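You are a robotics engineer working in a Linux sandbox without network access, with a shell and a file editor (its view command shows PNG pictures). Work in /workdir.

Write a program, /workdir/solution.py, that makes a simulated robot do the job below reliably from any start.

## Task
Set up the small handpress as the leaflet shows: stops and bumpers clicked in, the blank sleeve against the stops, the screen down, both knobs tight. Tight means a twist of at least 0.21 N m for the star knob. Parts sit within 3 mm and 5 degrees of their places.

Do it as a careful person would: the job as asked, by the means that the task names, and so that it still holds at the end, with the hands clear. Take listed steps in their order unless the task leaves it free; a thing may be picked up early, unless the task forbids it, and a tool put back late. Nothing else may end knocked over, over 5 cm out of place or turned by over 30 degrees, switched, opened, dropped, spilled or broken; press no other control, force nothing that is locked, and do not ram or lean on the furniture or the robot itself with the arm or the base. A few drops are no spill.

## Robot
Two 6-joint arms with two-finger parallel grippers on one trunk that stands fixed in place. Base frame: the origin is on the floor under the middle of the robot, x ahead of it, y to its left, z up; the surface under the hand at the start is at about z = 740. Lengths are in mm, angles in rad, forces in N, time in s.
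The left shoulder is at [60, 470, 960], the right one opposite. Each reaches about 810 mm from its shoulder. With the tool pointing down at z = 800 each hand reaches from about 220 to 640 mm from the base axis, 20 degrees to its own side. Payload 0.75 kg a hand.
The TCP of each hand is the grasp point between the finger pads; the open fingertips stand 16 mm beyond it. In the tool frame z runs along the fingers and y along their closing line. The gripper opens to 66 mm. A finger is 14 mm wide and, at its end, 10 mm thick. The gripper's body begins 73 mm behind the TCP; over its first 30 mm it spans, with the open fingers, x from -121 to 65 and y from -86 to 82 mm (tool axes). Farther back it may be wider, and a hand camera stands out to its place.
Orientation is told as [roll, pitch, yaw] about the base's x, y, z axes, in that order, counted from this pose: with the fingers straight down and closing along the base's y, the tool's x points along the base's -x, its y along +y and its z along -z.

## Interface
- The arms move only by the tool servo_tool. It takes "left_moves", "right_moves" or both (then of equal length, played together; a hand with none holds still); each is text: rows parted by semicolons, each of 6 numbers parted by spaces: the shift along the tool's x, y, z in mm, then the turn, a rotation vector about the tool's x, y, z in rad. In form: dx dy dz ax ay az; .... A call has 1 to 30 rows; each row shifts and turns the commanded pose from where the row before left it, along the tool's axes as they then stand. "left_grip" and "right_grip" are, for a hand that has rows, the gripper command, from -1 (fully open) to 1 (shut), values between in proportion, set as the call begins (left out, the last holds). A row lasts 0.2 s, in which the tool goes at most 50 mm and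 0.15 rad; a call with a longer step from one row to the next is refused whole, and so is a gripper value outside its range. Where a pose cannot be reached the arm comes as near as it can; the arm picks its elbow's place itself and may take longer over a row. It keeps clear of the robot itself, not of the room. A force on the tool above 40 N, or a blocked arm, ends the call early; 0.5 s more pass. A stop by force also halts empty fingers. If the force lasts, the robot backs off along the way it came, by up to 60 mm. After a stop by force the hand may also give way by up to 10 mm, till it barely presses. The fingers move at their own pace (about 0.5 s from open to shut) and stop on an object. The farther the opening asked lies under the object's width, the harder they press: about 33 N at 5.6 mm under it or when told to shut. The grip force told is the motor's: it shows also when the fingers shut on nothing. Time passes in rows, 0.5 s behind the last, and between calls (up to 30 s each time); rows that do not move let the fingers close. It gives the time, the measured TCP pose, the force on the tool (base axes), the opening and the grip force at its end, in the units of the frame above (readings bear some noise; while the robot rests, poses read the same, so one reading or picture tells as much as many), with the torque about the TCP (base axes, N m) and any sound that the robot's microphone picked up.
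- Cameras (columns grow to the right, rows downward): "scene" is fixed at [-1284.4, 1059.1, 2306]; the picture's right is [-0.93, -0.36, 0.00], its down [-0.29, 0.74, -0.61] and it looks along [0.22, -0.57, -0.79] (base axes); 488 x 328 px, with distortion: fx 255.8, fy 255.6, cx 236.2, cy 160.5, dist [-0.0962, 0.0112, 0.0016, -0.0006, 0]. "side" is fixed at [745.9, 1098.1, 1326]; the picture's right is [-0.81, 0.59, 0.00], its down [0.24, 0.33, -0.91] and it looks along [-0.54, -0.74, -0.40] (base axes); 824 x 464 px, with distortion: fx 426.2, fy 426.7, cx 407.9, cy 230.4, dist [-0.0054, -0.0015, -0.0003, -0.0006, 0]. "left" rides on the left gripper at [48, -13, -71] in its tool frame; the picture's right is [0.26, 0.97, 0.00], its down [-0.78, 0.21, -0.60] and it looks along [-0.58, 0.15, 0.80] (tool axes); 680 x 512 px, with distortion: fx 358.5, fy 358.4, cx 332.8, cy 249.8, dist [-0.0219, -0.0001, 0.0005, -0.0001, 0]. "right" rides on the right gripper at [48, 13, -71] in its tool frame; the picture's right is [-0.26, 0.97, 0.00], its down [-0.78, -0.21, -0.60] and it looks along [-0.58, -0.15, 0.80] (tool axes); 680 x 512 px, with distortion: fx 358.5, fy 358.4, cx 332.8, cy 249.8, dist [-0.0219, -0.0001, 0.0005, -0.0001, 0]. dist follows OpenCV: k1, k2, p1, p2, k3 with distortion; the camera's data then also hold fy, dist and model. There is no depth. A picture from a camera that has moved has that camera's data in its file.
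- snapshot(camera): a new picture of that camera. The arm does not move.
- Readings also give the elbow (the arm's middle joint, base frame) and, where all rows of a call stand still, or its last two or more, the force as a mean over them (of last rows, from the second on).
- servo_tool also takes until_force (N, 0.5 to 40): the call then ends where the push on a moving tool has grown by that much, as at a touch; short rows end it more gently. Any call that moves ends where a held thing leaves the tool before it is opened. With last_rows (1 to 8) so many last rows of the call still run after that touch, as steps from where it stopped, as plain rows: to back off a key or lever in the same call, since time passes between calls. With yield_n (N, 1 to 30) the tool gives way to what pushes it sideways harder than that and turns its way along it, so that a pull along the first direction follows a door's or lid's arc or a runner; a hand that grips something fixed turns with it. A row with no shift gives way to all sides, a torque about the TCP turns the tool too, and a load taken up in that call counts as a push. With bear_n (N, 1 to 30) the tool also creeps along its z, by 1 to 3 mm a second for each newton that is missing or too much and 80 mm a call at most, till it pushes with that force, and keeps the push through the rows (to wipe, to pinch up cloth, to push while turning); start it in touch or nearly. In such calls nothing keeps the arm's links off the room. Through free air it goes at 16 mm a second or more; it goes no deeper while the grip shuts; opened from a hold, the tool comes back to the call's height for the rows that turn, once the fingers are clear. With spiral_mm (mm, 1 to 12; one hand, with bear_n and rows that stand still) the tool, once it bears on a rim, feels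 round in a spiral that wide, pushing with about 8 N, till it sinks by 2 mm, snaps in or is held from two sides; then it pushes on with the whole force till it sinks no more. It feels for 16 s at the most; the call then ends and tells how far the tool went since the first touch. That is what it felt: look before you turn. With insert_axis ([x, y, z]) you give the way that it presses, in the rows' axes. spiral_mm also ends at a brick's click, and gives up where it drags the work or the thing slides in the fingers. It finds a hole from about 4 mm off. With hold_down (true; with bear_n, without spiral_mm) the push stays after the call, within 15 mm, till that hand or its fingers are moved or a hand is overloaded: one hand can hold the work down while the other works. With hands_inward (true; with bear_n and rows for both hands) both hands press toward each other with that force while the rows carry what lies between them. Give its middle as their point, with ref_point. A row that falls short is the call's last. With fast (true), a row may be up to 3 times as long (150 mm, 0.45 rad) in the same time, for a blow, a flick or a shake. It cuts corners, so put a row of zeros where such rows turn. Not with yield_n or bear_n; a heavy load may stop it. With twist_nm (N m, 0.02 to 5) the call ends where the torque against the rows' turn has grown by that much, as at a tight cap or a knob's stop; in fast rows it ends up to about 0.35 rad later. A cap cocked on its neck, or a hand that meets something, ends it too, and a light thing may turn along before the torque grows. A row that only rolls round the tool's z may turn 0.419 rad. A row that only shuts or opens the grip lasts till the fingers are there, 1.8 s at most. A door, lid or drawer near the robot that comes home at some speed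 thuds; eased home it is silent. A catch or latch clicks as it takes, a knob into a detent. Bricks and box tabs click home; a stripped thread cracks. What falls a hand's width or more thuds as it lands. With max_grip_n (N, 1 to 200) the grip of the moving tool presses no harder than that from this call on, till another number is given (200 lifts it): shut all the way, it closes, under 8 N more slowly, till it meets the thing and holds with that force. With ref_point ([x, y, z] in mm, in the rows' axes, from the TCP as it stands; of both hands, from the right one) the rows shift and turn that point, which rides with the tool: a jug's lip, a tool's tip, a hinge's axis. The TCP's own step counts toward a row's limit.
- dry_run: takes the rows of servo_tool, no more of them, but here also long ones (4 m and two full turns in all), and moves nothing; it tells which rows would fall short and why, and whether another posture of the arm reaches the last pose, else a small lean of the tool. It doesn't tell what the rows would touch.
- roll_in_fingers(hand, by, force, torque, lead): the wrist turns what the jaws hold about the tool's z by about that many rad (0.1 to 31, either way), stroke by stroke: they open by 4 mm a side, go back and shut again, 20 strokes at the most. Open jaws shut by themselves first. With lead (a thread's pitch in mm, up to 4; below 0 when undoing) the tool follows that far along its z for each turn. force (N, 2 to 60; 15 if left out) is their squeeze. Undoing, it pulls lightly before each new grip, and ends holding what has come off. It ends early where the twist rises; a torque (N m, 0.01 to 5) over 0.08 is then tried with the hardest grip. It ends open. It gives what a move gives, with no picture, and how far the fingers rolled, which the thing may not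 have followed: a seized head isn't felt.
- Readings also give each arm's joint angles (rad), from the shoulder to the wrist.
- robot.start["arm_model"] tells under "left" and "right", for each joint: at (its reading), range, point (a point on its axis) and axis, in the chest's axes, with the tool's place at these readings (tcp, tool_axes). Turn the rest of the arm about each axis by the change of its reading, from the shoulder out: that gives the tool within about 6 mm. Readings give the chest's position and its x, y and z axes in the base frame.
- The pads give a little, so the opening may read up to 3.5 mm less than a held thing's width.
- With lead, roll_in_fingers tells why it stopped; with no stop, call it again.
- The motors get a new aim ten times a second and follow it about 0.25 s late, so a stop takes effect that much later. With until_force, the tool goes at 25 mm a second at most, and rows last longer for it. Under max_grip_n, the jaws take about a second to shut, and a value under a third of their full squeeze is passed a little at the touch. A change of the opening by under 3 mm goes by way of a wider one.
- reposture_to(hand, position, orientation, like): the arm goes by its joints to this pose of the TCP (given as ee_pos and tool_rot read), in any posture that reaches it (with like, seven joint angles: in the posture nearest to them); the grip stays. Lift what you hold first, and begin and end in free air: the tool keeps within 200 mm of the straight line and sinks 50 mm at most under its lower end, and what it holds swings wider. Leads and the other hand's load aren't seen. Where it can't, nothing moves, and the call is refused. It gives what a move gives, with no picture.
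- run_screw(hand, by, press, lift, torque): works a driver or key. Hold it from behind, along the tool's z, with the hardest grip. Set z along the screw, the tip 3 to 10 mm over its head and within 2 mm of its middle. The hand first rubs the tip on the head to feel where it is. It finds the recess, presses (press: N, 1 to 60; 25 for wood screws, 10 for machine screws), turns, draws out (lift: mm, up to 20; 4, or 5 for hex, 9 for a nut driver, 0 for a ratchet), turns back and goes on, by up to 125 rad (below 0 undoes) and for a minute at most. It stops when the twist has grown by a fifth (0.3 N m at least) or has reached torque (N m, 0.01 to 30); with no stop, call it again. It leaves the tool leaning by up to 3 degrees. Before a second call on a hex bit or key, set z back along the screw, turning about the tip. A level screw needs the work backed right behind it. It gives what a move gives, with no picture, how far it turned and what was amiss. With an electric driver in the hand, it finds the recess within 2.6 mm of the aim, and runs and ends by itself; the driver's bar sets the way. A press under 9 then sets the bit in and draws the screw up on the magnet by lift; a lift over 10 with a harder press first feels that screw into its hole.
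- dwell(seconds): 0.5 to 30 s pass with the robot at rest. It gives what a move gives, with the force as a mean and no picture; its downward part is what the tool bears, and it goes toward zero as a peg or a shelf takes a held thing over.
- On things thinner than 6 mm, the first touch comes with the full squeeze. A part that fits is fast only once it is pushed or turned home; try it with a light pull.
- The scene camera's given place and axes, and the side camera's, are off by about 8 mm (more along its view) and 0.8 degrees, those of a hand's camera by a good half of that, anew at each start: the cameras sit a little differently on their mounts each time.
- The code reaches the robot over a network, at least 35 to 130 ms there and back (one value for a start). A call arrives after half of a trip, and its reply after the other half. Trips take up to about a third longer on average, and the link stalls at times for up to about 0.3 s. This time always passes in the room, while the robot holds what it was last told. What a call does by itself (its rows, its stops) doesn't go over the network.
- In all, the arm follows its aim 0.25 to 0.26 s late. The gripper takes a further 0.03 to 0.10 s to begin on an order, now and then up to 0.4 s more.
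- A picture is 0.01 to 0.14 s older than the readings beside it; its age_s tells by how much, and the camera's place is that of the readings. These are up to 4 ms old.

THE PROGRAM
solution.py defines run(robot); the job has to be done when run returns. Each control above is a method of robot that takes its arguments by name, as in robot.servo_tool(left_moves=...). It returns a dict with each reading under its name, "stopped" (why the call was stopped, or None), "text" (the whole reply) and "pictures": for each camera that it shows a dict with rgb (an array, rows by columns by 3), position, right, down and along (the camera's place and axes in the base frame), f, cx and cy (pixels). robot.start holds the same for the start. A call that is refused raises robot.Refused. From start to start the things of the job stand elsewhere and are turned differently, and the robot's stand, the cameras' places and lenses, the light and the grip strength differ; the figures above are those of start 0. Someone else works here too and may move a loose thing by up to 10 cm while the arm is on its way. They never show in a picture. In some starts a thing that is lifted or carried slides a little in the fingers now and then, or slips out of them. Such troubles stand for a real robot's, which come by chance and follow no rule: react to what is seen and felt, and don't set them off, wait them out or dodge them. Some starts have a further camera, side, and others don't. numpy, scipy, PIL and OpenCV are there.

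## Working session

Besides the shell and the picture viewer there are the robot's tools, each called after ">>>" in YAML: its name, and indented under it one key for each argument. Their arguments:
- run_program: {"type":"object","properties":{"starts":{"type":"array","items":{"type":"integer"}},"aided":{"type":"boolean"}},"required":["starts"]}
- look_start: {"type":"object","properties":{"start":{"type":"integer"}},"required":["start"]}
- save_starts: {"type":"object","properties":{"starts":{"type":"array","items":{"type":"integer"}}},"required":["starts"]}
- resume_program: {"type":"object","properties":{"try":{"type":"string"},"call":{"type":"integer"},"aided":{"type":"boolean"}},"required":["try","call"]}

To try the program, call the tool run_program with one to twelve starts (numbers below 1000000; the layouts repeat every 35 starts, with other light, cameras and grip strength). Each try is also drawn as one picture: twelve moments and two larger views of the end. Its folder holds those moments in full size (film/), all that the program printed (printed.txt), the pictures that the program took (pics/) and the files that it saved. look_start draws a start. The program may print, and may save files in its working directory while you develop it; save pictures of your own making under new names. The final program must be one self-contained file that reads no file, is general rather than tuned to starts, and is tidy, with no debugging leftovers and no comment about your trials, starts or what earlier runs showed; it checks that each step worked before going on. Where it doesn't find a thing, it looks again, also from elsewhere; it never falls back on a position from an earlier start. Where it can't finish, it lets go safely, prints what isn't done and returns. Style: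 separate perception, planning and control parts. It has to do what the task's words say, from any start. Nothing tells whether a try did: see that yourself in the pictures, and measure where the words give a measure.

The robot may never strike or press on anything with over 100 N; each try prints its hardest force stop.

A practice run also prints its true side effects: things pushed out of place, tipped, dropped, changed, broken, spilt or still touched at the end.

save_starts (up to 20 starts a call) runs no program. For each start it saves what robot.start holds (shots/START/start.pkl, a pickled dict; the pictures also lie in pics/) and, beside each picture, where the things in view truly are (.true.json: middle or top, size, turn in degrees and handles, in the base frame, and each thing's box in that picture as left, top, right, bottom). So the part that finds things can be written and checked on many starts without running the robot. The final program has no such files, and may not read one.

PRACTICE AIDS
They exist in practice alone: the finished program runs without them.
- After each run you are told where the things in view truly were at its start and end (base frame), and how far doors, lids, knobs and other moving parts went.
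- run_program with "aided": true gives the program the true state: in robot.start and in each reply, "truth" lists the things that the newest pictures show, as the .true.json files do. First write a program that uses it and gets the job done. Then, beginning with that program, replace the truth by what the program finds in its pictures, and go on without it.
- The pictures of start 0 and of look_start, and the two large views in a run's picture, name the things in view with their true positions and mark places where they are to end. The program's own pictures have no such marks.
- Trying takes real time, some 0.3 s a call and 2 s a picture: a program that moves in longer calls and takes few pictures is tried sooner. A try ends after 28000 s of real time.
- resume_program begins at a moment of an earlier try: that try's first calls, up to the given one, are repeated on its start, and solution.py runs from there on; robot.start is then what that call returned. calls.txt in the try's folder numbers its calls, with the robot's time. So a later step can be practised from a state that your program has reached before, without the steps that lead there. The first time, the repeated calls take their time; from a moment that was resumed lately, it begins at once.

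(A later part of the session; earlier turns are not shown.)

```bash
cd /workdir; ls; wc -l src/*.py exp/*.py
```

```text
build.sh
exp
mont.py
pics
runs
shots
solution.py
src
start0
v
    26 src/00_head.py
   162 src/10_geometry.py
    69 src/20_shapes.py
    17 src/21_hand.py
   117 src/22_parts.py
   165 src/30_view.py
   172 src/31_calib.py
   159 src/40_planning.py
   170 src/50_control.py
    82 src/52_moves.py
    53 exp/al.py
    14 exp/al2.py
    12 exp/an2.py
    33 exp/armerr.py
    48 exp/base0.py
    26 exp/cal1.py
     3 exp/dev.py
    30 exp/e1.py
    29 exp/e2.py
    22 exp/fing.py
    35 exp/fing2.py
    34 exp/fitp.py
    21 exp/g_bed.py
    22 exp/g_jaw.py
    36 exp/g_parts.py
    17 exp/g_sq.py
    30 exp/g_tray.py
    73 exp/harness.py
    71 exp/lab.py
    14 exp/lay.py
    13 exp/pl1.py
    66 exp/sfm.py
    14 exp/stiff.py
    40 exp/sv.py
    23 exp/t1.py
    15 exp/t2.py
     5 exp/t3.py
  1938 total
```

```bash
cd /workdir; cat runs/011_start1/log.txt | head -120; echo ------; cat runs/011_start15/log.txt | head -120
```

```text
cal 861 0.18016920995396807
 fit  platen [ 0.09  0.38 -0.18  0.14  0.2   0.18] 0.80 460
 fit  sleeve [ 0.36 -0.73  0.15 -0.21  0.09  0.41] 0.84 363
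 fit  screen [-0.41  0.5   0.23 -0.08  0.03  0.2 ] 0.90 1559
 fit  jaw [ 0.49 -0.1   0.01  1.04 -0.49 -0.2 ] 0.72 900
 fit  jaw [ 0.34 -0.31 -0.53 -0.84 -0.01  0.35] 0.68 604
 fit  squeegee [ 2.81 -0.38 -0.49 -0.04 -2.32  0.28] 0.64 536
 fit  stop [0.21 0.1  0.96 0.1  0.06 0.01] 0.70 345
 fit  stop [-0.15  0.05  1.07 -0.05  0.09 -0.04] 0.76 305
 fit  stop [ 0.21  0.68 -0.06  0.03 -0.02  0.02] 0.61 128
 fit  bumper [ 0.52 -0.65 -0.19 -0.11 -0.01 -0.01] 0.82 149
 fit  bumper [-0.04  0.03  0.39 -0.13  0.05 -0.04] 0.79 129
 fit  knob [-0.32  0.08  0.25 -0.25 -0.06  0.08] 0.81 341
 fit  knob [ 0.23 -0.56  0.43 -0.09  0.03  0.24] 0.80 268
 fit  board [ 0.41  0.07  0.05  0.19 -0.03  0.24] 0.84 829
 fit  tray [0.61 0.38 0.53 0.34 0.06 0.37] 0.72 1984
CHECKPOINT a 30 27.3
 pull [ 1.95 -2.89 -1.04] [0. 0. 0.] [-1.8 -1.8  3. ]
 pull [ 2.05 -2.9  -1.93] [-12.     3.76   0.52] [10.1  6.3  1.6]
 pull [-1.62 -4.43 -1.48] [-24.     7.54   1.48] [10.8  5.2 -2.7]
 pull [-5.77 -5.68 -1.4 ] [-36.    13.29   2.22] [15.9  7.5 -3.3]
 pull [-9.94 -5.85 -1.21] [-48.    20.68   2.92] [17.5  5.   0.1]
 pull [-12.65  -5.26  -0.9 ] [-60.    28.29   3.53] [15.3 -0.3 -2.9]
 pull [-18.41  -2.26  -0.28] [-72.    35.13   3.98] [14.6 -3.9 -1. ]
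 pull [-28.99   1.25   0.25] [-84.    38.06   4.12] [16.7  2.8 -6.8]
 pull [-42.08   4.     0.65] [-96.    36.43   3.99] [15.4  1.8 -3.2]
 pull [-52.81   4.18   1.04] [-100.92   31.23    3.66] [15.5  2.  -1.6]
 fit  bed [-4.82  5.11  1.06  0.04  0.13 -1.55] 0.79 617
[([418.0, -44.0, 761.0], -92.0, 0)]
CHECKPOINT b 48 70.3
 fit  platen [ 1.83  0.1  -0.65 -0.14  0.04  0.14] 0.80 94
picked platen left tilt 10.0 err 1.2 1.4 open 49.8 33.1 [-0.67  0.7  -0.16]
 inhand [-1.07  0.17 -0.25  1.2  -0.42 -0.2 ] 0.75 45 open 49.8
 inhand [-2.21 -0.16 -0.36  1.71 -0.12 -0.28] 0.74 46 open 49.8
CHECKPOINT c 67 93.3
------
cal 838 0.1718012876509366
 fit  platen [ 0.24 -0.33 -0.2  -0.1   0.07  0.39] 0.71 418
 fit  sleeve [-0.46  0.38  0.79  0.01 -0.18 -0.05] 0.86 410
 fit  screen [-0.04 -0.45  0.59 -0.03  0.02 -0.26] 0.86 1625
 fit  jaw [-0.45 -0.09  0.3   1.07 -0.58 -0.37] 0.76 888
 fit  jaw [-0.23  0.34 -0.25 -0.14 -0.6   0.63] 0.75 414
 fit  squeegee [ 1.96  0.2  -1.02  0.17 -1.92  0.08] 0.63 585
 fit  stop [ 0.08  0.48 -0.11 -0.21 -0.12  0.01] 0.68 247
 fit  stop [ 0.18  0.07  0.01 -0.24 -0.04 -0.02] 0.67 225
 fit  stop [-0.05  0.37 -0.44 -0.17  0.03 -0.  ] 0.72 195
 fit  bumper [-2.35  2.47 -0.39  0.02 -0.02 -0.21] 0.38 252
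 fit  bumper [ 1.65 -0.86 -0.22 -0.15  0.   -0.33] 0.31 251
 fit  knob [-0.1   0.52  0.1   0.1  -0.18 -0.24] 0.81 466
 fit  knob [-0.25  0.72  0.15 -0.03  0.07  0.12] 0.81 271
 fit  board [ 0.17 -0.46 -0.2   0.1   0.06  0.47] 0.84 973
 fit  tray [ 0.02  1.3   0.63  0.22 -0.04 -0.03] 0.73 2296
CHECKPOINT a 30 27.2
 pull [-0.41  2.62  5.7 ] [0. 0. 0.] [-0.7 -1.6 14.5]
 pull [-0.74  0.43  5.93] [-12.    -3.41  -2.85] [12.6  9.5  5.5]
 pull [-5.11 -8.41  6.46] [-24.    -3.98  -5.81] [7.7 5.7 8.3]
 pull [-6.   -7.85  6.13] [-36.     6.96  -9.05] [ 4.7 -3.  11.1]
 pull [-12.37  -1.09   6.37] [-48.    17.16 -12.11] [ 3.9 -5.6 14.2]
 pull [-20.81   2.71   6.24] [-60.    18.59 -15.29] [ 9.9  0.1 14.9]
 pull [-32.19   3.55   6.46] [-72.    15.06 -18.41] [10.6  1.1 14.7]
 pull [-44.9    2.85   6.43] [-84.    10.45 -21.64] [10.5  1.7 16.8]
 fit  bed [ 2.58  0.51 -0.33  0.08  0.11 -0.02] 0.33 760
[([522.0, -50.0, 761.0], -90.0, 0)]
CHECKPOINT b 49 71.2
 fit  platen [ 3.13  0.43 -0.76 -0.3  -0.03  0.08] 0.74 90
picked platen left tilt 25.0 err 1.4 1.2 open 49.6 22.5 [-0.48 -0.31  0.46]
 inhand [ 0.04  0.29 -0.57  0.11 -0.58  0.25] 0.70 46 open 49.6
 inhand [-0.27 -0.05 -0.05 -0.04  0.08 -0.04] 0.77 46 open 49.6
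CHECKPOINT c 70 95.3
```

```bash
cd /workdir; cat src/00_head.py src/10_geometry.py src/20_shapes.py src/21_hand.py src/22_parts.py
```

```text
"""Set up the sleeve handpress in the order of its leaflet.

Parts of this file: geometry and kinematics, models of the things, perception,
planning, control, and the steps of the job. Lengths are in mm, angles in rad,
and poses are 4 x 4 matrices in the base frame unless a name says otherwise.
"""
import itertools

import cv2
import numpy as np
from scipy import sparse
from scipy.sparse.linalg import spsolve
from scipy.spatial import ConvexHull
from scipy.spatial.transform import Rotation

cv2.setNumThreads(1)

HANDS = ("left", "right")
DEG = np.pi / 180
X, Y, Z = np.eye(3)


class Failure(Exception):
    """A step did not work out."""


# ----------------------------------------------------------------------------
# Geometry
# ----------------------------------------------------------------------------

def unit(v):
    v = np.asarray(v, float)
    return v / np.maximum(np.linalg.norm(v, axis=-1, keepdims=True), 1e-12)


def wrap(angle):
    return (angle + np.pi) % (2 * np.pi) - np.pi


def rot(vector):
    return cv2.Rodrigues(np.asarray(vector, float))[0]


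def rotvec(R):
    return Rotation.from_matrix(R[:3, :3]).as_rotvec()


def pose(p=(0, 0, 0), R=None):
    T = np.eye(4)
    T[:3, 3] = p
    if R is not None:
        T[:3, :3] = R
    return T


def level(x, y, z, yaw=0.0):
    return pose((x, y, z), rot(Z * yaw))


def inverse(T):
    return pose(-T[:3, :3].T @ T[:3, 3], T[:3, :3].T)


def carry(T, points):
    return np.asarray(points, float) @ T[:3, :3].T + T[:3, 3]


def shifted(T, shift):
    return pose(T[:3, 3] + shift, T[:3, :3])


def turned(T, vector, point):
    """T turned by a rotation vector about a point."""
    R = rot(vector)
    return pose(point + R @ (T[:3, 3] - point), R @ T[:3, :3])


def nudged(T, twist):
    """T shifted by twist[:3] and turned about its own origin by twist[3:]."""
    return pose(T[:3, 3] + twist[:3], rot(twist[3:]) @ T[:3, :3])


def twist_between(A, B):
    return np.r_[B[:3, 3] - A[:3, 3], rotvec(B[:3, :3] @ A[:3, :3].T)]


def yaw_of(T):
    return np.arctan2(T[1, 0] - T[0, 1], T[0, 0] + T[1, 1])


def tilt_of(T):
    return np.arccos(np.clip(T[2, 2], -1, 1))


def gap(A, B):
    return np.linalg.norm(A[:3, 3] - B[:3, 3])


class Convex:
    """A convex solid: the points with normals @ point <= limits."""

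    def __init__(self, corners):
        hull = ConvexHull(corners)
        planes = np.unique(np.round(hull.equations, 5), axis=0)
        self.normals, self.limits = planes[:, :3], -planes[:, 3]
        self.corners = hull.points[hull.vertices]

    def distance(self, points):
        """Height of points over the nearest face; below zero inside."""
        return (points @ self.normals.T - self.limits).max(-1)

    def hides(self, points, eye, grow=-0.2):
        """Which points does the solid cover, seen from the eye?"""
        start = self.normals @ eye - self.limits - grow
        slope = (points - eye) @ self.normals.T
        cross = -start / np.where(np.abs(slope) < 1e-9, 1e-9, slope)
        enter = np.where(slope <= -1e-9, cross, 0).max(1)
        leave = np.where(slope > -1e-9, cross, 1).min(1)
        return enter < leave


# ----------------------------------------------------------------------------
# Kinematics
# ----------------------------------------------------------------------------

class Chain:
    """A six-joint arm whose last three axes meet in the wrist."""

    JOINTS = [0, 1, 3, 4, 5, 6]

    def __init__(self, model, chest):
        T = np.eye(4)
        axes, points = [], []
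        for j in self.JOINTS:
            axis, point = np.array(model["axis"][j]), np.array(model["point"][j])
            axes.append(T[:3, :3] @ axis)
            points.append(carry(T, point))
            T = T @ turned(np.eye(4), -unit(axis) * model["at"][j], point)
        self.sign = np.sign(axes[0][2])
        self.shoulder = points[1] + chest
        self.upper = (points[2] - points[1]) * [1, 0, 1]
        self.forearm = np.linalg.norm(points[4] - points[2])
        self.hand = np.linalg.norm(carry(T, model["tcp"]) - points[4])
        self.low, self.high = np.array(model["range"])[self.JOINTS].T

    def joints(self, q):
        """Axes and points of the joints, and the tool's pose."""
        R, point, axes, points = np.eye(3), self.shoulder, [], []
        links = (0 * Z, self.upper, self.forearm * Z, 0 * Z, 0 * Z, self.hand * Z)
        for angle, axis, link in zip(q, (self.sign * Z, Y, Y, self.sign * Z, Y, self.sign * Z), links):
            axes.append(R @ axis)
            points.append(point)
            R = R @ rot(axis * angle)
            point = point + R @ link
        return np.array(axes), np.array(points), pose(point, R)

    def forward(self, q):
        return self.joints(q)[2]

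    def jacobian(self, q, point):
        """Shift of a point that rides with the tool, and its turn, per joint."""
        axes, points, _ = self.joints(q)
        return np.c_[np.cross(axes, point - points), axes].T

    def solve(self, T):
        """Joint angles with the elbow up and the wrist bent down; None out of reach."""
        wrist = T[:3, 3] - self.hand * T[:3, 2] - self.shoulder
        upper, kink = np.linalg.norm(self.upper), np.arctan2(self.upper[0], self.upper[2])
        cosine = (wrist @ wrist - upper ** 2 - self.forearm ** 2) / (2 * upper * self.forearm)
        if abs(cosine) > 1:
            return None
        bend, waist = np.arccos(cosine), np.arctan2(wrist[1], wrist[0])
        lift = (np.arctan2(np.hypot(wrist[0], wrist[1]), wrist[2]) - kink
                - np.arctan2(self.forearm * np.sin(bend), upper + self.forearm * cosine))
        M = (rot(Z * waist) @ rot(Y * (lift + bend + kink))).T @ T[:3, :3]
        return np.array([self.sign * waist, lift, bend + kink,
                         self.sign * np.arctan2(M[1, 2], M[0, 2]), np.arccos(np.clip(M[2, 2], -1, 1)),
                         self.sign * np.arctan2(M[2, 1], -M[2, 0])])


DOWN = np.diag([-1.0, 1.0, -1.0])


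def tool_axes(heading, tilt=0.0, roll=0.0):
    """Fingers down, then tilted toward the heading, then rolled about themselves."""
    return rot(Z * heading) @ rot(-Y * tilt) @ DOWN @ rot(Z * roll)


# ----------------------------------------------------------------------------
# Models of the things
# ----------------------------------------------------------------------------

def rectangle(x0, x1, y0, y1):
    return np.array([[x0, y0], [x1, y0], [x1, y1], [x0, y1]], float)


def circle(radius, centre=(0, 0), count=20):
    angles = np.arange(count) * 2 * np.pi / count
    return np.c_[np.cos(angles), np.sin(angles)] * np.reshape(radius, (-1, 1)) + centre


def raised(outline, z):
    return np.c_[outline, np.full(len(outline), float(z))]


class Shape:
    """Convex solids, and points on the edges that a camera can see on them."""

    def __init__(self, step):
        self.step = step
        self.solids = []
        self.edges = np.zeros((0, 4, 3))    # point, tangent, normals of the two faces
        self.sharp = np.zeros(0, bool)      # the others show only as a silhouette

    def edge(self, a, b, first, second, sharp=True, count=None):
        count = count or max(1, int(round(np.linalg.norm(b - a) / self.step)))
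        rows = [[a + (b - a) * (i + 0.5) / count, unit(b - a), first, second] for i in range(count)]
        self.edges = np.concatenate([self.edges, rows])
        self.sharp = np.r_[self.sharp, [sharp] * count]
        return self

    def mark(self, outline, z, facing=Z):
        """An outline that lies in a face, such as the rim of a hole."""
        points = raised(outline, z)
        for a, b in zip(points, np.roll(points, -1, 0)):
            self.edge(a, b, facing, facing)
        return self

    def solid(self, outline, z0, z1):
        self.solids.append(Convex(np.r_[raised(outline, z0), raised(outline, z1)]))
        return self

    def prism(self, outline, z0, z1, foot=True, core=None):
        """An upright prism; core is the convex part of an outline that is not convex."""
        low, high = raised(outline, z0), raised(outline, z1)
        sides = unit(np.cross(np.roll(low, -1, 0) - low, Z))
        for i, side in enumerate(sides):
            j = (i + 1) % len(sides)
            self.edge(high[i], high[j], Z, side)
            if foot:
                self.edge(low[i], low[j], -Z, side)
            self.edge(low[j], high[j], side, sides[j], sharp=side @ sides[j] < 0.5)
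        return self.solid(outline if core is None else core, z0, z1)

    def corners(self):
        return np.concatenate([solid.corners for solid in self.solids])

    def distance(self, points):
        return np.min([solid.distance(points) for solid in self.solids], 0)

    def facing(self, eye):
        """Which edge points are turned toward an eye, given in the shape's frame."""
        sight = unit(eye - self.edges[:, 0])
        first, second = (self.edges[:, 2] * sight).sum(1), (self.edges[:, 3] * sight).sum(1)
        return np.where(self.sharp, np.maximum(first, second) > 0.12, first * second < 0)


# A finger, with y counted outward from its pad.
FINGER = [
    Convex([[-2.4, 0, 16.6], [7.7, 0, 17.6], [-2.4, 2, 16.6], [7.7, 2, 17.6], [-14, 2.5, -15], [17, 1.5, -15],
            [-11, 14, -15], [14, 16, -15]]),
    Convex([[-14, 2.5, -15], [17, 1.5, -15], [-11, 14, -15], [14, 16, -15], [-30, 6, -60], [30, 1, -50],
            [-26, 34, -60], [26, 32, -45], [26, 1, -39]]),
    Convex([[26, 1, -39], [26, 42, -39], [28, 1, -50], [28, 56, -50], [34, 4, -62], [34, 56, -62], [34, 4, -75],
            [34, 56, -75], [-30, 6, -60], [-30, 6, -75], [-26, 56, -60], [-26, 56, -75], [14, 42, -39]]),
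]
BODY = [Convex(list(itertools.product((-121, 65), (-86, 86), (-103, -73)))),
        Convex(list(itertools.product((-60, 55), (-50, 50), (-215, -103))))]
# Corners of the line that a finger's silhouette follows in its own camera.
FINGER_LINE = np.array([[-20.13, 4.94, -33.4], [-2.27, -0.02, 16.62], [7.69, 0.36, 18.1], [12.19, 11.91, -5.9]])
FINGERTIP = np.array([2.7, 0.0, 16.5])
FULL_OPENING = 66.0


TABLE, BOARD_TOP, BED_TOP = 740.0, 748.0, 770.0

# Places on the bed, whose frame lies in the middle of its top with x toward the hinge.
RECESS = (-10.0, 25.0)
STOP_HOLES = [(75.0, 58.5), (-95.0, 58.5), (-146.6, 25.0)]
BUMPER_HOLES = [(-154.0, 89.0), (-154.0, -39.0)]
STUDS = [(139.0, 73.0), (139.0, -23.0)]
SLOT = (-60.0, -90.0)
HINGE_TOP, STUD_TOP = 6.0, 41.0


def bed_shape():
    shape = Shape(8).prism(rectangle(-180, 180, -120, 120), -30, 0, foot=False)
    shape.solids.clear()
    shape.solid(rectangle(-180, 180, -120, 120), -30, -9)
    for block in ((-180, -136.5, -120, 120), (116.5, 180, -120, 120), (-137, -30, 50.5, 120), (10, 117, 50.5, 120),
                  (-137, -30, -120, -0.5), (10, 117, -120, -0.5), (-31, 11, 71, 120), (-31, 11, -120, -21)):
        shape.solid(rectangle(*block), -10, 0)
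    half = np.array([[-126.5, 25.5], [-20, 25.5], [-20, 46], [20, 46], [20, 25.5], [126.5, 25.5]])
    shape.mark(np.r_[half, -half] + RECESS, 0)
    for hole in STOP_HOLES:
        shape.mark(circle(4, hole, 12), 0).mark(circle(7, hole, 12), 0)
    for hole in BUMPER_HOLES:
        shape.mark(circle(5, hole, 12), 0)
    shape.prism(rectangle(-118, -2, -104, -76), 0, 12).mark(rectangle(-108, -12, -94, -86), 12)
    shape.mark(rectangle(122, 163, -50, 100), HINGE_TOP).solid(rectangle(122, 163, -50, 100), 0, HINGE_TOP)
    shape.solid(rectangle(163, 178, -50, 100), 0, 13)
    shape.step = 4
    for stud in STUDS:
        shape.prism(circle(3, stud, 12), HINGE_TOP, STUD_TOP, foot=False)
    return shape


def tray_shape():
    shape = Shape(8).prism(rectangle(-170, 170, -128, 128), -8, 0, foot=False)
    shape.prism(rectangle(-150, 90, 96, 112), 0, 12.5).prism(rectangle(18, 38, -50, 70), 0, 10)
    shape.prism(rectangle(111, 139, -46, 74), 0, 19)
    for x in (-85, 85):
        shape.prism(rectangle(x - 6, x + 6, -128, -66), 0, 10)
    return shape


def board_shape():
    shape = Shape(8).prism(rectangle(-170, 170, -130, 130), -8, 0, foot=False)
    for x in (-100, 100):
        shape.prism(rectangle(x - 6, x + 6, -120, 120), 0, 10)
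    return shape


def screen_shape():
    shape = Shape(8).prism(rectangle(-160, 160, -80, 80), 0, 20).mark(rectangle(-138, 128, -58, 58), 20)
    shape.solids.clear()
    for bar in ((-160, -138, -80, 80), (128, 160, -80, 80), (-139, 129, 58, 80), (-139, 129, -80, -58)):
        shape.solid(rectangle(*bar), 0, 20)
    shape.solid(rectangle(-139, 129, -59, 59), 0, 1)
    return shape.mark(circle(3.8, (144, 48), 10), 20).mark(circle(3.8, (144, -48), 10), 20)


def peg_shape(head, height, stem):
    return Shape(3).prism(circle(head), 0, height).prism(circle(stem, count=12), -9, 0)


def knob_shape():
    star = circle(14.6 + 1.74 * np.cos(np.arange(36) * np.pi / 3), count=36)
    return Shape(3).prism(star, 11, 23, core=circle(14.6, count=12)).prism(circle(7.5, count=12), 0, 11)


def jaw_shape():
    shape = Shape(3).prism(rectangle(-15, 21.3, -21, 21), 0, 8).prism(rectangle(17.6, 21.3, -21, 21), -8, 0)
    return shape.mark(circle(3.4, count=12), 8)


def squeegee_shape():
    return Shape(5).prism(rectangle(-45, 45, -9, 9), 18, 73).prism(rectangle(-47, 47, -3, 3), 0, 18)


class Kind:
    """A sort of thing: its shape, and how many turns about its z leave it the same (0: any)."""

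    def __init__(self, name, shape, fold=1):
        self.name, self.shape, self.fold = name, shape, fold

    def twins(self, T):
        """The poses that cannot be told from T."""
        count = self.fold or 24
        return [T @ level(0, 0, 0, 2 * np.pi * k / count) for k in range(count)]


BED = Kind("bed", bed_shape())
TRAY = Kind("tray", tray_shape())
BOARD = Kind("board", board_shape(), 2)
PLATEN = Kind("platen", Shape(8).prism(rectangle(-126, 126, -25, 25), 0, 9), 2)
STOP = Kind("stop", peg_shape(11, 4, 3.9), 0)
BUMPER = Kind("bumper", peg_shape(10, 5, 4.8), 0)
SLEEVE = Kind("sleeve", Shape(8).prism(rectangle(-125, 125, -22, 22), 0, 3, foot=False), 2)
SCREEN = Kind("screen", screen_shape())
JAW = Kind("jaw", jaw_shape())
KNOB = Kind("knob", knob_shape(), 6)
SQUEEGEE = Kind("squeegee", squeegee_shape(), 2)


class Thing:
    """One thing on the table or in a hand."""

    def __init__(self, kind, T):
        self.kind, self.pose = kind, T
        self.seat = None    # its pose in the bed's frame, once it is fitted

    @property
    def shape(self):
        return self.kind.shape

    @property
    def place(self):
        return self.pose[:3, 3]
```

```bash
cd /workdir; cat src/30_view.py src/31_calib.py
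```

```text
# ----------------------------------------------------------------------------
# Perception: pictures and edges
# ----------------------------------------------------------------------------

def sample(image, pixels):
    """Interpolated values of an image at an array of pixel positions."""
    flat = pixels.reshape(-1, pixels.shape[-2], 2).astype(np.float32)
    values = cv2.remap(image, flat, None, cv2.INTER_LINEAR, borderMode=cv2.BORDER_REPLICATE)
    return values.reshape(pixels.shape[:-1] + image.shape[2:]).astype(np.float32)


def colour_step(difference, mean):
    """Size of a change of colour, relative to the brightness at which it happens."""
    grey = difference.mean(-1)
    tint = difference - grey[..., None]
    return np.sqrt(grey ** 2 + (tint ** 2).sum(-1)) / (mean.mean(-1) + 25)


class View:
    """A picture of a hand camera, with the pose from which it was taken."""

    def __init__(self, eye, picture, q, opening):
        self.eye, self.q, self.opening = eye, q, opening
        self.rgb = np.ascontiguousarray(picture["rgb"][:, :, :3])
        self.K = np.array([[picture["f"], 0, picture["cx"] - 0.5],
                           [0, picture.get("fy", picture["f"]), picture["cy"] - 0.5], [0, 0, 1]])
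        self.dist = np.asarray(picture.get("dist", np.zeros(5)), float)
        self.pose = eye.tool(q) @ eye.mount
        self.mask = None

    @property
    def origin(self):
        return self.pose[:3, 3]

    @property
    def tool(self):
        return self.pose @ inverse(self.eye.mount)

    def pixels(self, local):
        """Pixels of points given in the camera's frame."""
        depth = np.maximum(local[..., 2], 1.0)
        x, y = local[..., 0] / depth, local[..., 1] / depth
        k1, k2, p1, p2, _ = self.dist
        r2 = np.minimum(x * x + y * y, 3.0)
        radial = 1 + r2 * (k1 + k2 * r2)
        u = x * radial + 2 * p1 * x * y + p2 * (r2 + 2 * x * x)
        v = y * radial + p1 * (r2 + 2 * y * y) + 2 * p2 * x * y
        return np.stack([self.K[0, 0] * u + self.K[0, 2], self.K[1, 1] * v + self.K[1, 2]], -1)

    def project(self, points):
        return self.pixels((points - self.origin) @ self.pose[:3, :3])

    def slopes(self, points):
        """Change of each point's pixel with its place (n x 2 x 3)."""
        return np.stack([self.project(points + 0.05 * a) - self.project(points - 0.05 * a)
                         for a in (X, Y, Z)], -1) * 10

    def rays(self, pixels):
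        flat = cv2.undistortPoints(np.asarray(pixels, float).reshape(-1, 1, 2), self.K, self.dist)[:, 0]
        return unit(np.c_[flat, np.ones(len(flat))] @ self.pose[:3, :3].T)

    def on_plane(self, pixels, z):
        rays = self.rays(pixels)
        return self.origin + rays * ((z - self.origin[2]) / np.minimum(rays[:, 2:], -1e-3))

    def free(self):
        """The pixels that the fingers leave free."""
        if self.mask is None:
            self.mask = np.full(self.rgb.shape[:2], 255, np.uint8)
            to_camera = inverse(self.eye.mount)
            for side, solid in itertools.product((1, -1), FINGER):
                corners = carry(to_camera, (solid.corners + Y * self.opening / 2) * [1, side, 1])
                cuts = [a + (b - a) * (a[2] - 8) / (a[2] - b[2])
                        for a in corners[corners[:, 2] > 8] for b in corners[corners[:, 2] <= 8]]
                hull = cv2.convexHull(self.pixels(np.array([*corners[corners[:, 2] > 8], *cuts])).astype(np.int32))
                cv2.fillConvexPoly(self.mask, hull, 0)
            self.mask = cv2.erode(self.mask, np.ones((5, 5), np.uint8), borderValue=0,
                                  borderType=cv2.BORDER_CONSTANT)
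        return self.mask

    def shows(self, points):
        pixels = np.round(self.project(points)).astype(int)
        height, width = self.rgb.shape[:2]
        u, v = np.clip(pixels[..., 0], 0, width - 1), np.clip(pixels[..., 1], 0, height - 1)
        return (self.free()[v, u] > 0) & ((points - self.origin) @ self.pose[:3, 2] > 20)


class Edges:
    """The edge points of a posed shape that one view shows."""

    def __init__(self, view, shape, T, others=()):
        eye = carry(inverse(T), view.origin)
        points = carry(T, shape.edges[:, 0])
        index = np.flatnonzero(shape.facing(eye) & view.shows(points))
        for other, S in [(shape, T), *others]:
            local, eye = carry(inverse(S), points), carry(inverse(S), view.origin)
            for solid in other.solids:
                if len(index):
                    index = index[~solid.hides(local[index], eye, -0.2 if other is shape else 0.0)]
        self.view, self.index, self.points = view, index, points[index]
        self.pixels = view.project(self.points)
        slopes = view.slopes(self.points)
        self.along = unit(np.einsum("nij,nj->ni", slopes, shape.edges[index, 1] @ T[:3, :3].T))
        self.across = self.along[:, ::-1] * [1, -1]
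        self.slopes = np.einsum("ni,nij->nj", self.across, slopes)

    def contrast(self, reach):
        """Offsets across the edges, and how strong an edge the picture has at each."""
        offsets = np.arange(-reach - 2, reach + 3.0)
        line = self.pixels[:, None] + self.across[:, None] * offsets[:, None]
        left, middle, right = (sample(self.view.rgb, line + k * self.along[:, None]) for k in (-1.5, 0, 1.5))
        mean = (left + middle + right) / 3
        across = colour_step(mean[:, 2:] - mean[:, :-2], mean[:, 1:-1])
        along = colour_step(right - left, mean)[:, 1:-1] / 1.5
        return offsets[1:-1], np.maximum(across - 0.7 * along, 0)

    def search(self, reach):
        """Per point: how many pixels away the likeliest edge lies, and its weight."""
        if not len(self.index):
            return np.zeros(0), np.zeros(0)
        offsets, strength = self.contrast(reach)
        before, at, after = strength[:, :-2], strength[:, 1:-1], strength[:, 2:]
        merit = np.sqrt(at) * (at >= before) * (at >= after) * np.exp(-0.7 * (offsets[1:-1] / reach) ** 2)
        n, k = np.arange(len(merit)), merit.argmax(1)
        a, b, c = before[n, k], at[n, k], after[n, k]
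        found = offsets[k + 1] + np.clip(0.5 * (a - c) / np.minimum(a - 2 * b + c, -1e-6), -0.5, 0.5)
        return found, np.clip((b - 0.02) / 0.08, 0, 1) * (merit[n, k] > 0)

    def support(self):
        """Per point, from 0 to 1: does the picture have an edge right there?"""
        found, weight = self.search(2)
        return weight * np.exp(-0.5 * (found / 0.9) ** 2)

    def rows(self, about):
        """Change of each offset with a twist of the shape about a point."""
        return np.c_[self.slopes, np.cross(self.points - about, self.slopes)]


def robust_solve(rows, found, weight, scale, stiffness, pull):
    """The step x that best meets rows @ x = found and stays near pull, with few false edges heeded."""
    step = np.zeros(rows.shape[1])
    for width in (3 * scale, 1.5 * scale, scale, scale):
        w = weight / (1 + ((rows @ step - found) / width) ** 2) ** 2 / max(1.0, scale) ** 2
        step = np.linalg.solve(rows.T @ (rows * w[:, None]) + np.diag(stiffness),
                               rows.T @ (w * found) + stiffness * pull)
    return step


def fit_shape(shape, T, views, slack, others=(), reaches=(6, 4, 2, 2)):
    """Move a shape onto its edges; slack is how far its shift and turn are trusted, per axis."""
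    start, stiffness = T, 1 / np.asarray(slack, float) ** 2
    for reach in reaches:
        seen = [Edges(view, shape, T, others) for view in views]
        found, weight = np.concatenate([edges.search(reach) for edges in seen], 1)
        rows = np.concatenate([edges.rows(T[:3, 3]) for edges in seen])
        T = nudged(T, robust_solve(rows, found, weight, 0.4 * reach, stiffness, twist_between(T, start)))
    return T


def agreement(shape, T, views, others=()):
    """The share of a shape's edges that the views confirm, and how many points tell so."""
    support = np.concatenate([Edges(view, shape, T, others).support() for view in views])
    return support.sum() / (len(support) + 8), len(support)


# ----------------------------------------------------------------------------
# Perception: where the hands and their cameras truly are
# ----------------------------------------------------------------------------

def camera_pose(picture):
    axes = Rotation.from_matrix(np.c_[picture["right"], picture["down"], picture["along"]]).as_matrix()
    return pose(picture["position"], axes)


class Eye:
    """An arm as it truly is: the offsets of its joints and the seat of its camera."""

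    def __init__(self, chain, picture, q):
        self.chain = chain
        self.offsets = np.zeros(6)
        self.mount = inverse(chain.forward(q)) @ camera_pose(picture)
        self.mount_prior = self.mount

    def tool(self, q):
        return self.chain.forward(q + self.offsets)

    def seat(self, views):
        """Find the camera's place from the open fingers, which stand still in its pictures."""
        view = views[0]
        grey = np.sort([cv2.cvtColor(v.rgb, cv2.COLOR_RGB2GRAY) for v in views], 0)[-2:].mean(0)
        bright = np.log(grey.astype(np.float32) + 15)
        line = np.concatenate([np.linspace(a, b, n + 2)[1:-1] for a, b, n in
                               zip(FINGER_LINE, FINGER_LINE[1:], (20, 5, 16))])
        ahead = np.repeat(unit(np.diff(FINGER_LINE, axis=0)), (20, 5, 16), 0)
        points = np.concatenate([(line + Y * view.opening / 2) * [1, s, 1] for s in (1, -1)])
        tangents = np.concatenate([ahead * [s, 1, s] for s in (1, -1)])
        R, origin = self.mount[:3, :3], self.mount[:3, 3]

        def pixels(shift):
            return view.pixels((points - origin - shift) @ R)

        outward = unit(pixels(-0.1 * tangents) - pixels(0 * Z))[:, ::-1] * [1, -1]
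        best = np.zeros(3)
        for step, width, span in ((1.5, 7, 9), (0.5, 3, 4), (0.15, 1.5, 4), (0.05, 1.2, 3)):
            grid = best + step * (np.indices([2 * span + 1] * 3).reshape(3, -1).T - span) @ R.T
            places = pixels(grid[:, None])
            soft = cv2.GaussianBlur(bright if step > 0.2 else grey.astype(np.float32) / 100, (0, 0), width / 2)
            rise = sample(soft, places + width * outward / 2) - sample(soft, places - width * outward / 2)
            best = grid[rise.mean(1).argmax()]
        self.mount = self.mount_prior = shifted(self.mount, best)
        for v in views:
            v.pose, v.mask = self.tool(v.q) @ self.mount, None


def find_tracks(views, height):
    """Spots of texture that show in several views: rough places, and (view, spot, u, v) rows."""
    sift, clahe = cv2.SIFT_create(1500, contrastThreshold=0.012), cv2.createCLAHE(2, (4, 4))
    features = []
    for view in views:
        keys, codes = sift.detectAndCompute(clahe.apply(cv2.cvtColor(view.rgb, cv2.COLOR_RGB2GRAY)),
                                            cv2.erode(view.free(), np.ones((11, 11), np.uint8)))
        if not keys:
            raise Failure("a camera shows nothing")
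        pixels = np.array([key.pt for key in keys]) - 0.25
        places = view.on_plane(pixels, height)
        near = np.linalg.norm(places - view.origin, axis=1) < 560
        local = view.rays(pixels) @ view.pose[:3, :3]
        features.append((pixels[near], np.sqrt(codes / codes.sum(1, keepdims=True))[near],
                         places[near].astype(np.float32), (local[:, :2] / local[:, 2:])[near]))
    parent = {}

    def root(item):
        while parent.setdefault(item, item) != item:
            item = parent[item]
        return item

    for (i, a), (j, b) in itertools.combinations(enumerate(features), 2):
        close = np.maximum(*(np.abs(a[2][:, None, k] - b[2][:, k]) for k in (0, 1))) < 80
        ours, theirs = np.flatnonzero(close.any(1)), np.flatnonzero(close.any(0))
        if min(len(ours), len(theirs)) < 40:
            continue
        alike = (a[1][ours] @ b[1][theirs].T) * close[np.ix_(ours, theirs)]
        match, mutual, n = alike.argmax(1), alike.argmax(0), np.arange(len(ours))
        best = alike[n, match]
        alike[n, match] = 0
        good = (1 - best < 0.65 * np.minimum(1 - alike.max(1), 0.25)) & (mutual[match] == n)
        ours, theirs = ours[good], theirs[match[good]]
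        if len(ours) < 12:
            continue
        _, fits = cv2.findEssentialMat(a[3][ours], b[3][theirs], np.eye(3), cv2.RANSAC, 0.99, 0.003, 150)
        if fits is not None and fits.sum() >= 10:
            for k, m in zip(ours[fits[:, 0] > 0], theirs[fits[:, 0] > 0]):
                parent[root((i, k))] = root((j, m))
    tracks = {}
    for item in list(parent):
        tracks.setdefault(root(item), []).append(item)
    tracks = [t for t in tracks.values() if len(t) >= 3 and len({i for i, _ in t}) == len(t)]
    if len(tracks) < 60:
        raise Failure("the pictures share too little to find the arms' true poses")
    places = np.array([np.mean([features[i][2][k] for i, k in t], 0) for t in tracks], float)
    return places, np.array([[i, n, *features[i][0][k]] for n, t in enumerate(tracks) for i, k in t])


class Bundle:
    """Joint offsets, camera seats, views and texture spots, adjusted together."""

    SCATTER = np.array([0.6] * 3 + [0.002] * 3)     # of a view about what the joints tell
    OFFSETS = np.array([0.02, 0.012, 0.015, 0.05, 0.05, 0.05])
    SEAT = np.array([0.4] * 3 + [0.006] * 3)

    def __init__(self, views, height):
        self.views = list(views)
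        self.eyes = list(dict.fromkeys(view.eye for view in views))
        self.spots, self.sightings = find_tracks(views, height)
        self.error = np.inf

    def adjust(self, scales, shape=None, T=None, others=()):
        """Returns the refined pose T of a level shape, if one is given."""
        for scale in scales:
            eyes_at = 6 * len(self.views)
            shape_at = eyes_at + 12 * len(self.eyes)
            spots_at = shape_at + 6
            blocks = []     # rows, their columns, and what they should come to

            def add(rows, columns, target):
                blocks.append((rows, np.broadcast_to(columns, rows.shape), target))

            errors = []
            for i, view in enumerate(self.views):
                own, eye = 6 * i + np.arange(6), view.eye
                sightings = self.sightings[self.sightings[:, 0] == i]
                index = sightings[:, 1].astype(int)
                points = self.spots[index]
                miss, slopes = sightings[:, 2:] - view.project(points), view.slopes(points)
                errors.append(np.linalg.norm(miss, axis=1))
                weight = 2 / np.sqrt(1 + (errors[-1] / scale) ** 2)
                columns = np.c_[np.tile(own, (len(index), 1)), spots_at + 3 * index[:, None] + np.arange(3)]
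                for k in (0, 1):
                    rows = np.c_[-slopes[:, k], -np.cross(points - view.origin, slopes[:, k]), slopes[:, k]]
                    add(rows * weight[:, None], columns, miss[:, k] * weight)
                if shape is not None:
                    edges = Edges(view, shape, T, others)
                    found, weight = edges.search(max(2, round(2 * scale)))
                    weight = np.sqrt(weight) / (1 + (found / (1.5 * scale)) ** 2)
                    add(np.c_[-edges.rows(view.origin), edges.rows(T[:3, 3])] * weight[:, None],
                        np.r_[own, shape_at + np.arange(6)], found * weight)
                tool = eye.tool(view.q)
                told, R = tool @ eye.mount, tool[:3, :3]
                seat = np.block([[R, np.cross(R.T, told[:3, 3] - carry(tool, FINGERTIP)).T], [0 * R, R]])
                rows = np.c_[np.eye(6), -eye.chain.jacobian(view.q + eye.offsets, told[:3, 3]), -seat]
                add(rows / self.SCATTER[:, None], np.r_[own, eyes_at + 12 * self.eyes.index(eye) + np.arange(12)],
                    twist_between(view.pose, told) / self.SCATTER)
            for i, eye in enumerate(self.eyes):
                back = eye.mount_prior @ inverse(eye.mount)
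                slack = np.r_[self.OFFSETS, self.SEAT]
                add(1 / slack[:, None], eyes_at + 12 * i + np.arange(12)[:, None],
                    np.r_[-eye.offsets, carry(back, FINGERTIP) - FINGERTIP, rotvec(back)] / slack)
            damping = np.r_[[0.01] * 3, 1e5, 1e5, 1, np.full(self.spots.size, 0.01)]
            add(damping[:, None], shape_at + np.arange(len(damping))[:, None], 0 * damping)
            widths = np.concatenate([np.full(len(rows), rows.shape[1]) for rows, _, _ in blocks])
            A = sparse.csr_matrix((np.concatenate([b[0].ravel() for b in blocks]),
                                   np.concatenate([b[1].ravel() for b in blocks]), np.r_[0, widths.cumsum()]))
            step = spsolve((A.T @ A).tocsc(), A.T @ np.concatenate([b[2] for b in blocks]),
                           permc_spec="MMD_AT_PLUS_A")
            for i, view in enumerate(self.views):
                view.pose = nudged(view.pose, step[6 * i:6 * i + 6])
            for i, eye in enumerate(self.eyes):
                offsets, shift, turn = np.split(step[eyes_at + 12 * i:][:12], [6, 9])
                eye.offsets = eye.offsets + offsets
                eye.mount = shifted(turned(eye.mount, turn, FINGERTIP), shift)
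            if shape is not None:
                T = nudged(T, step[shape_at:spots_at])
            self.spots = self.spots + step[spots_at:].reshape(-1, 3)
            self.error = np.median(np.concatenate(errors))
        return T
```

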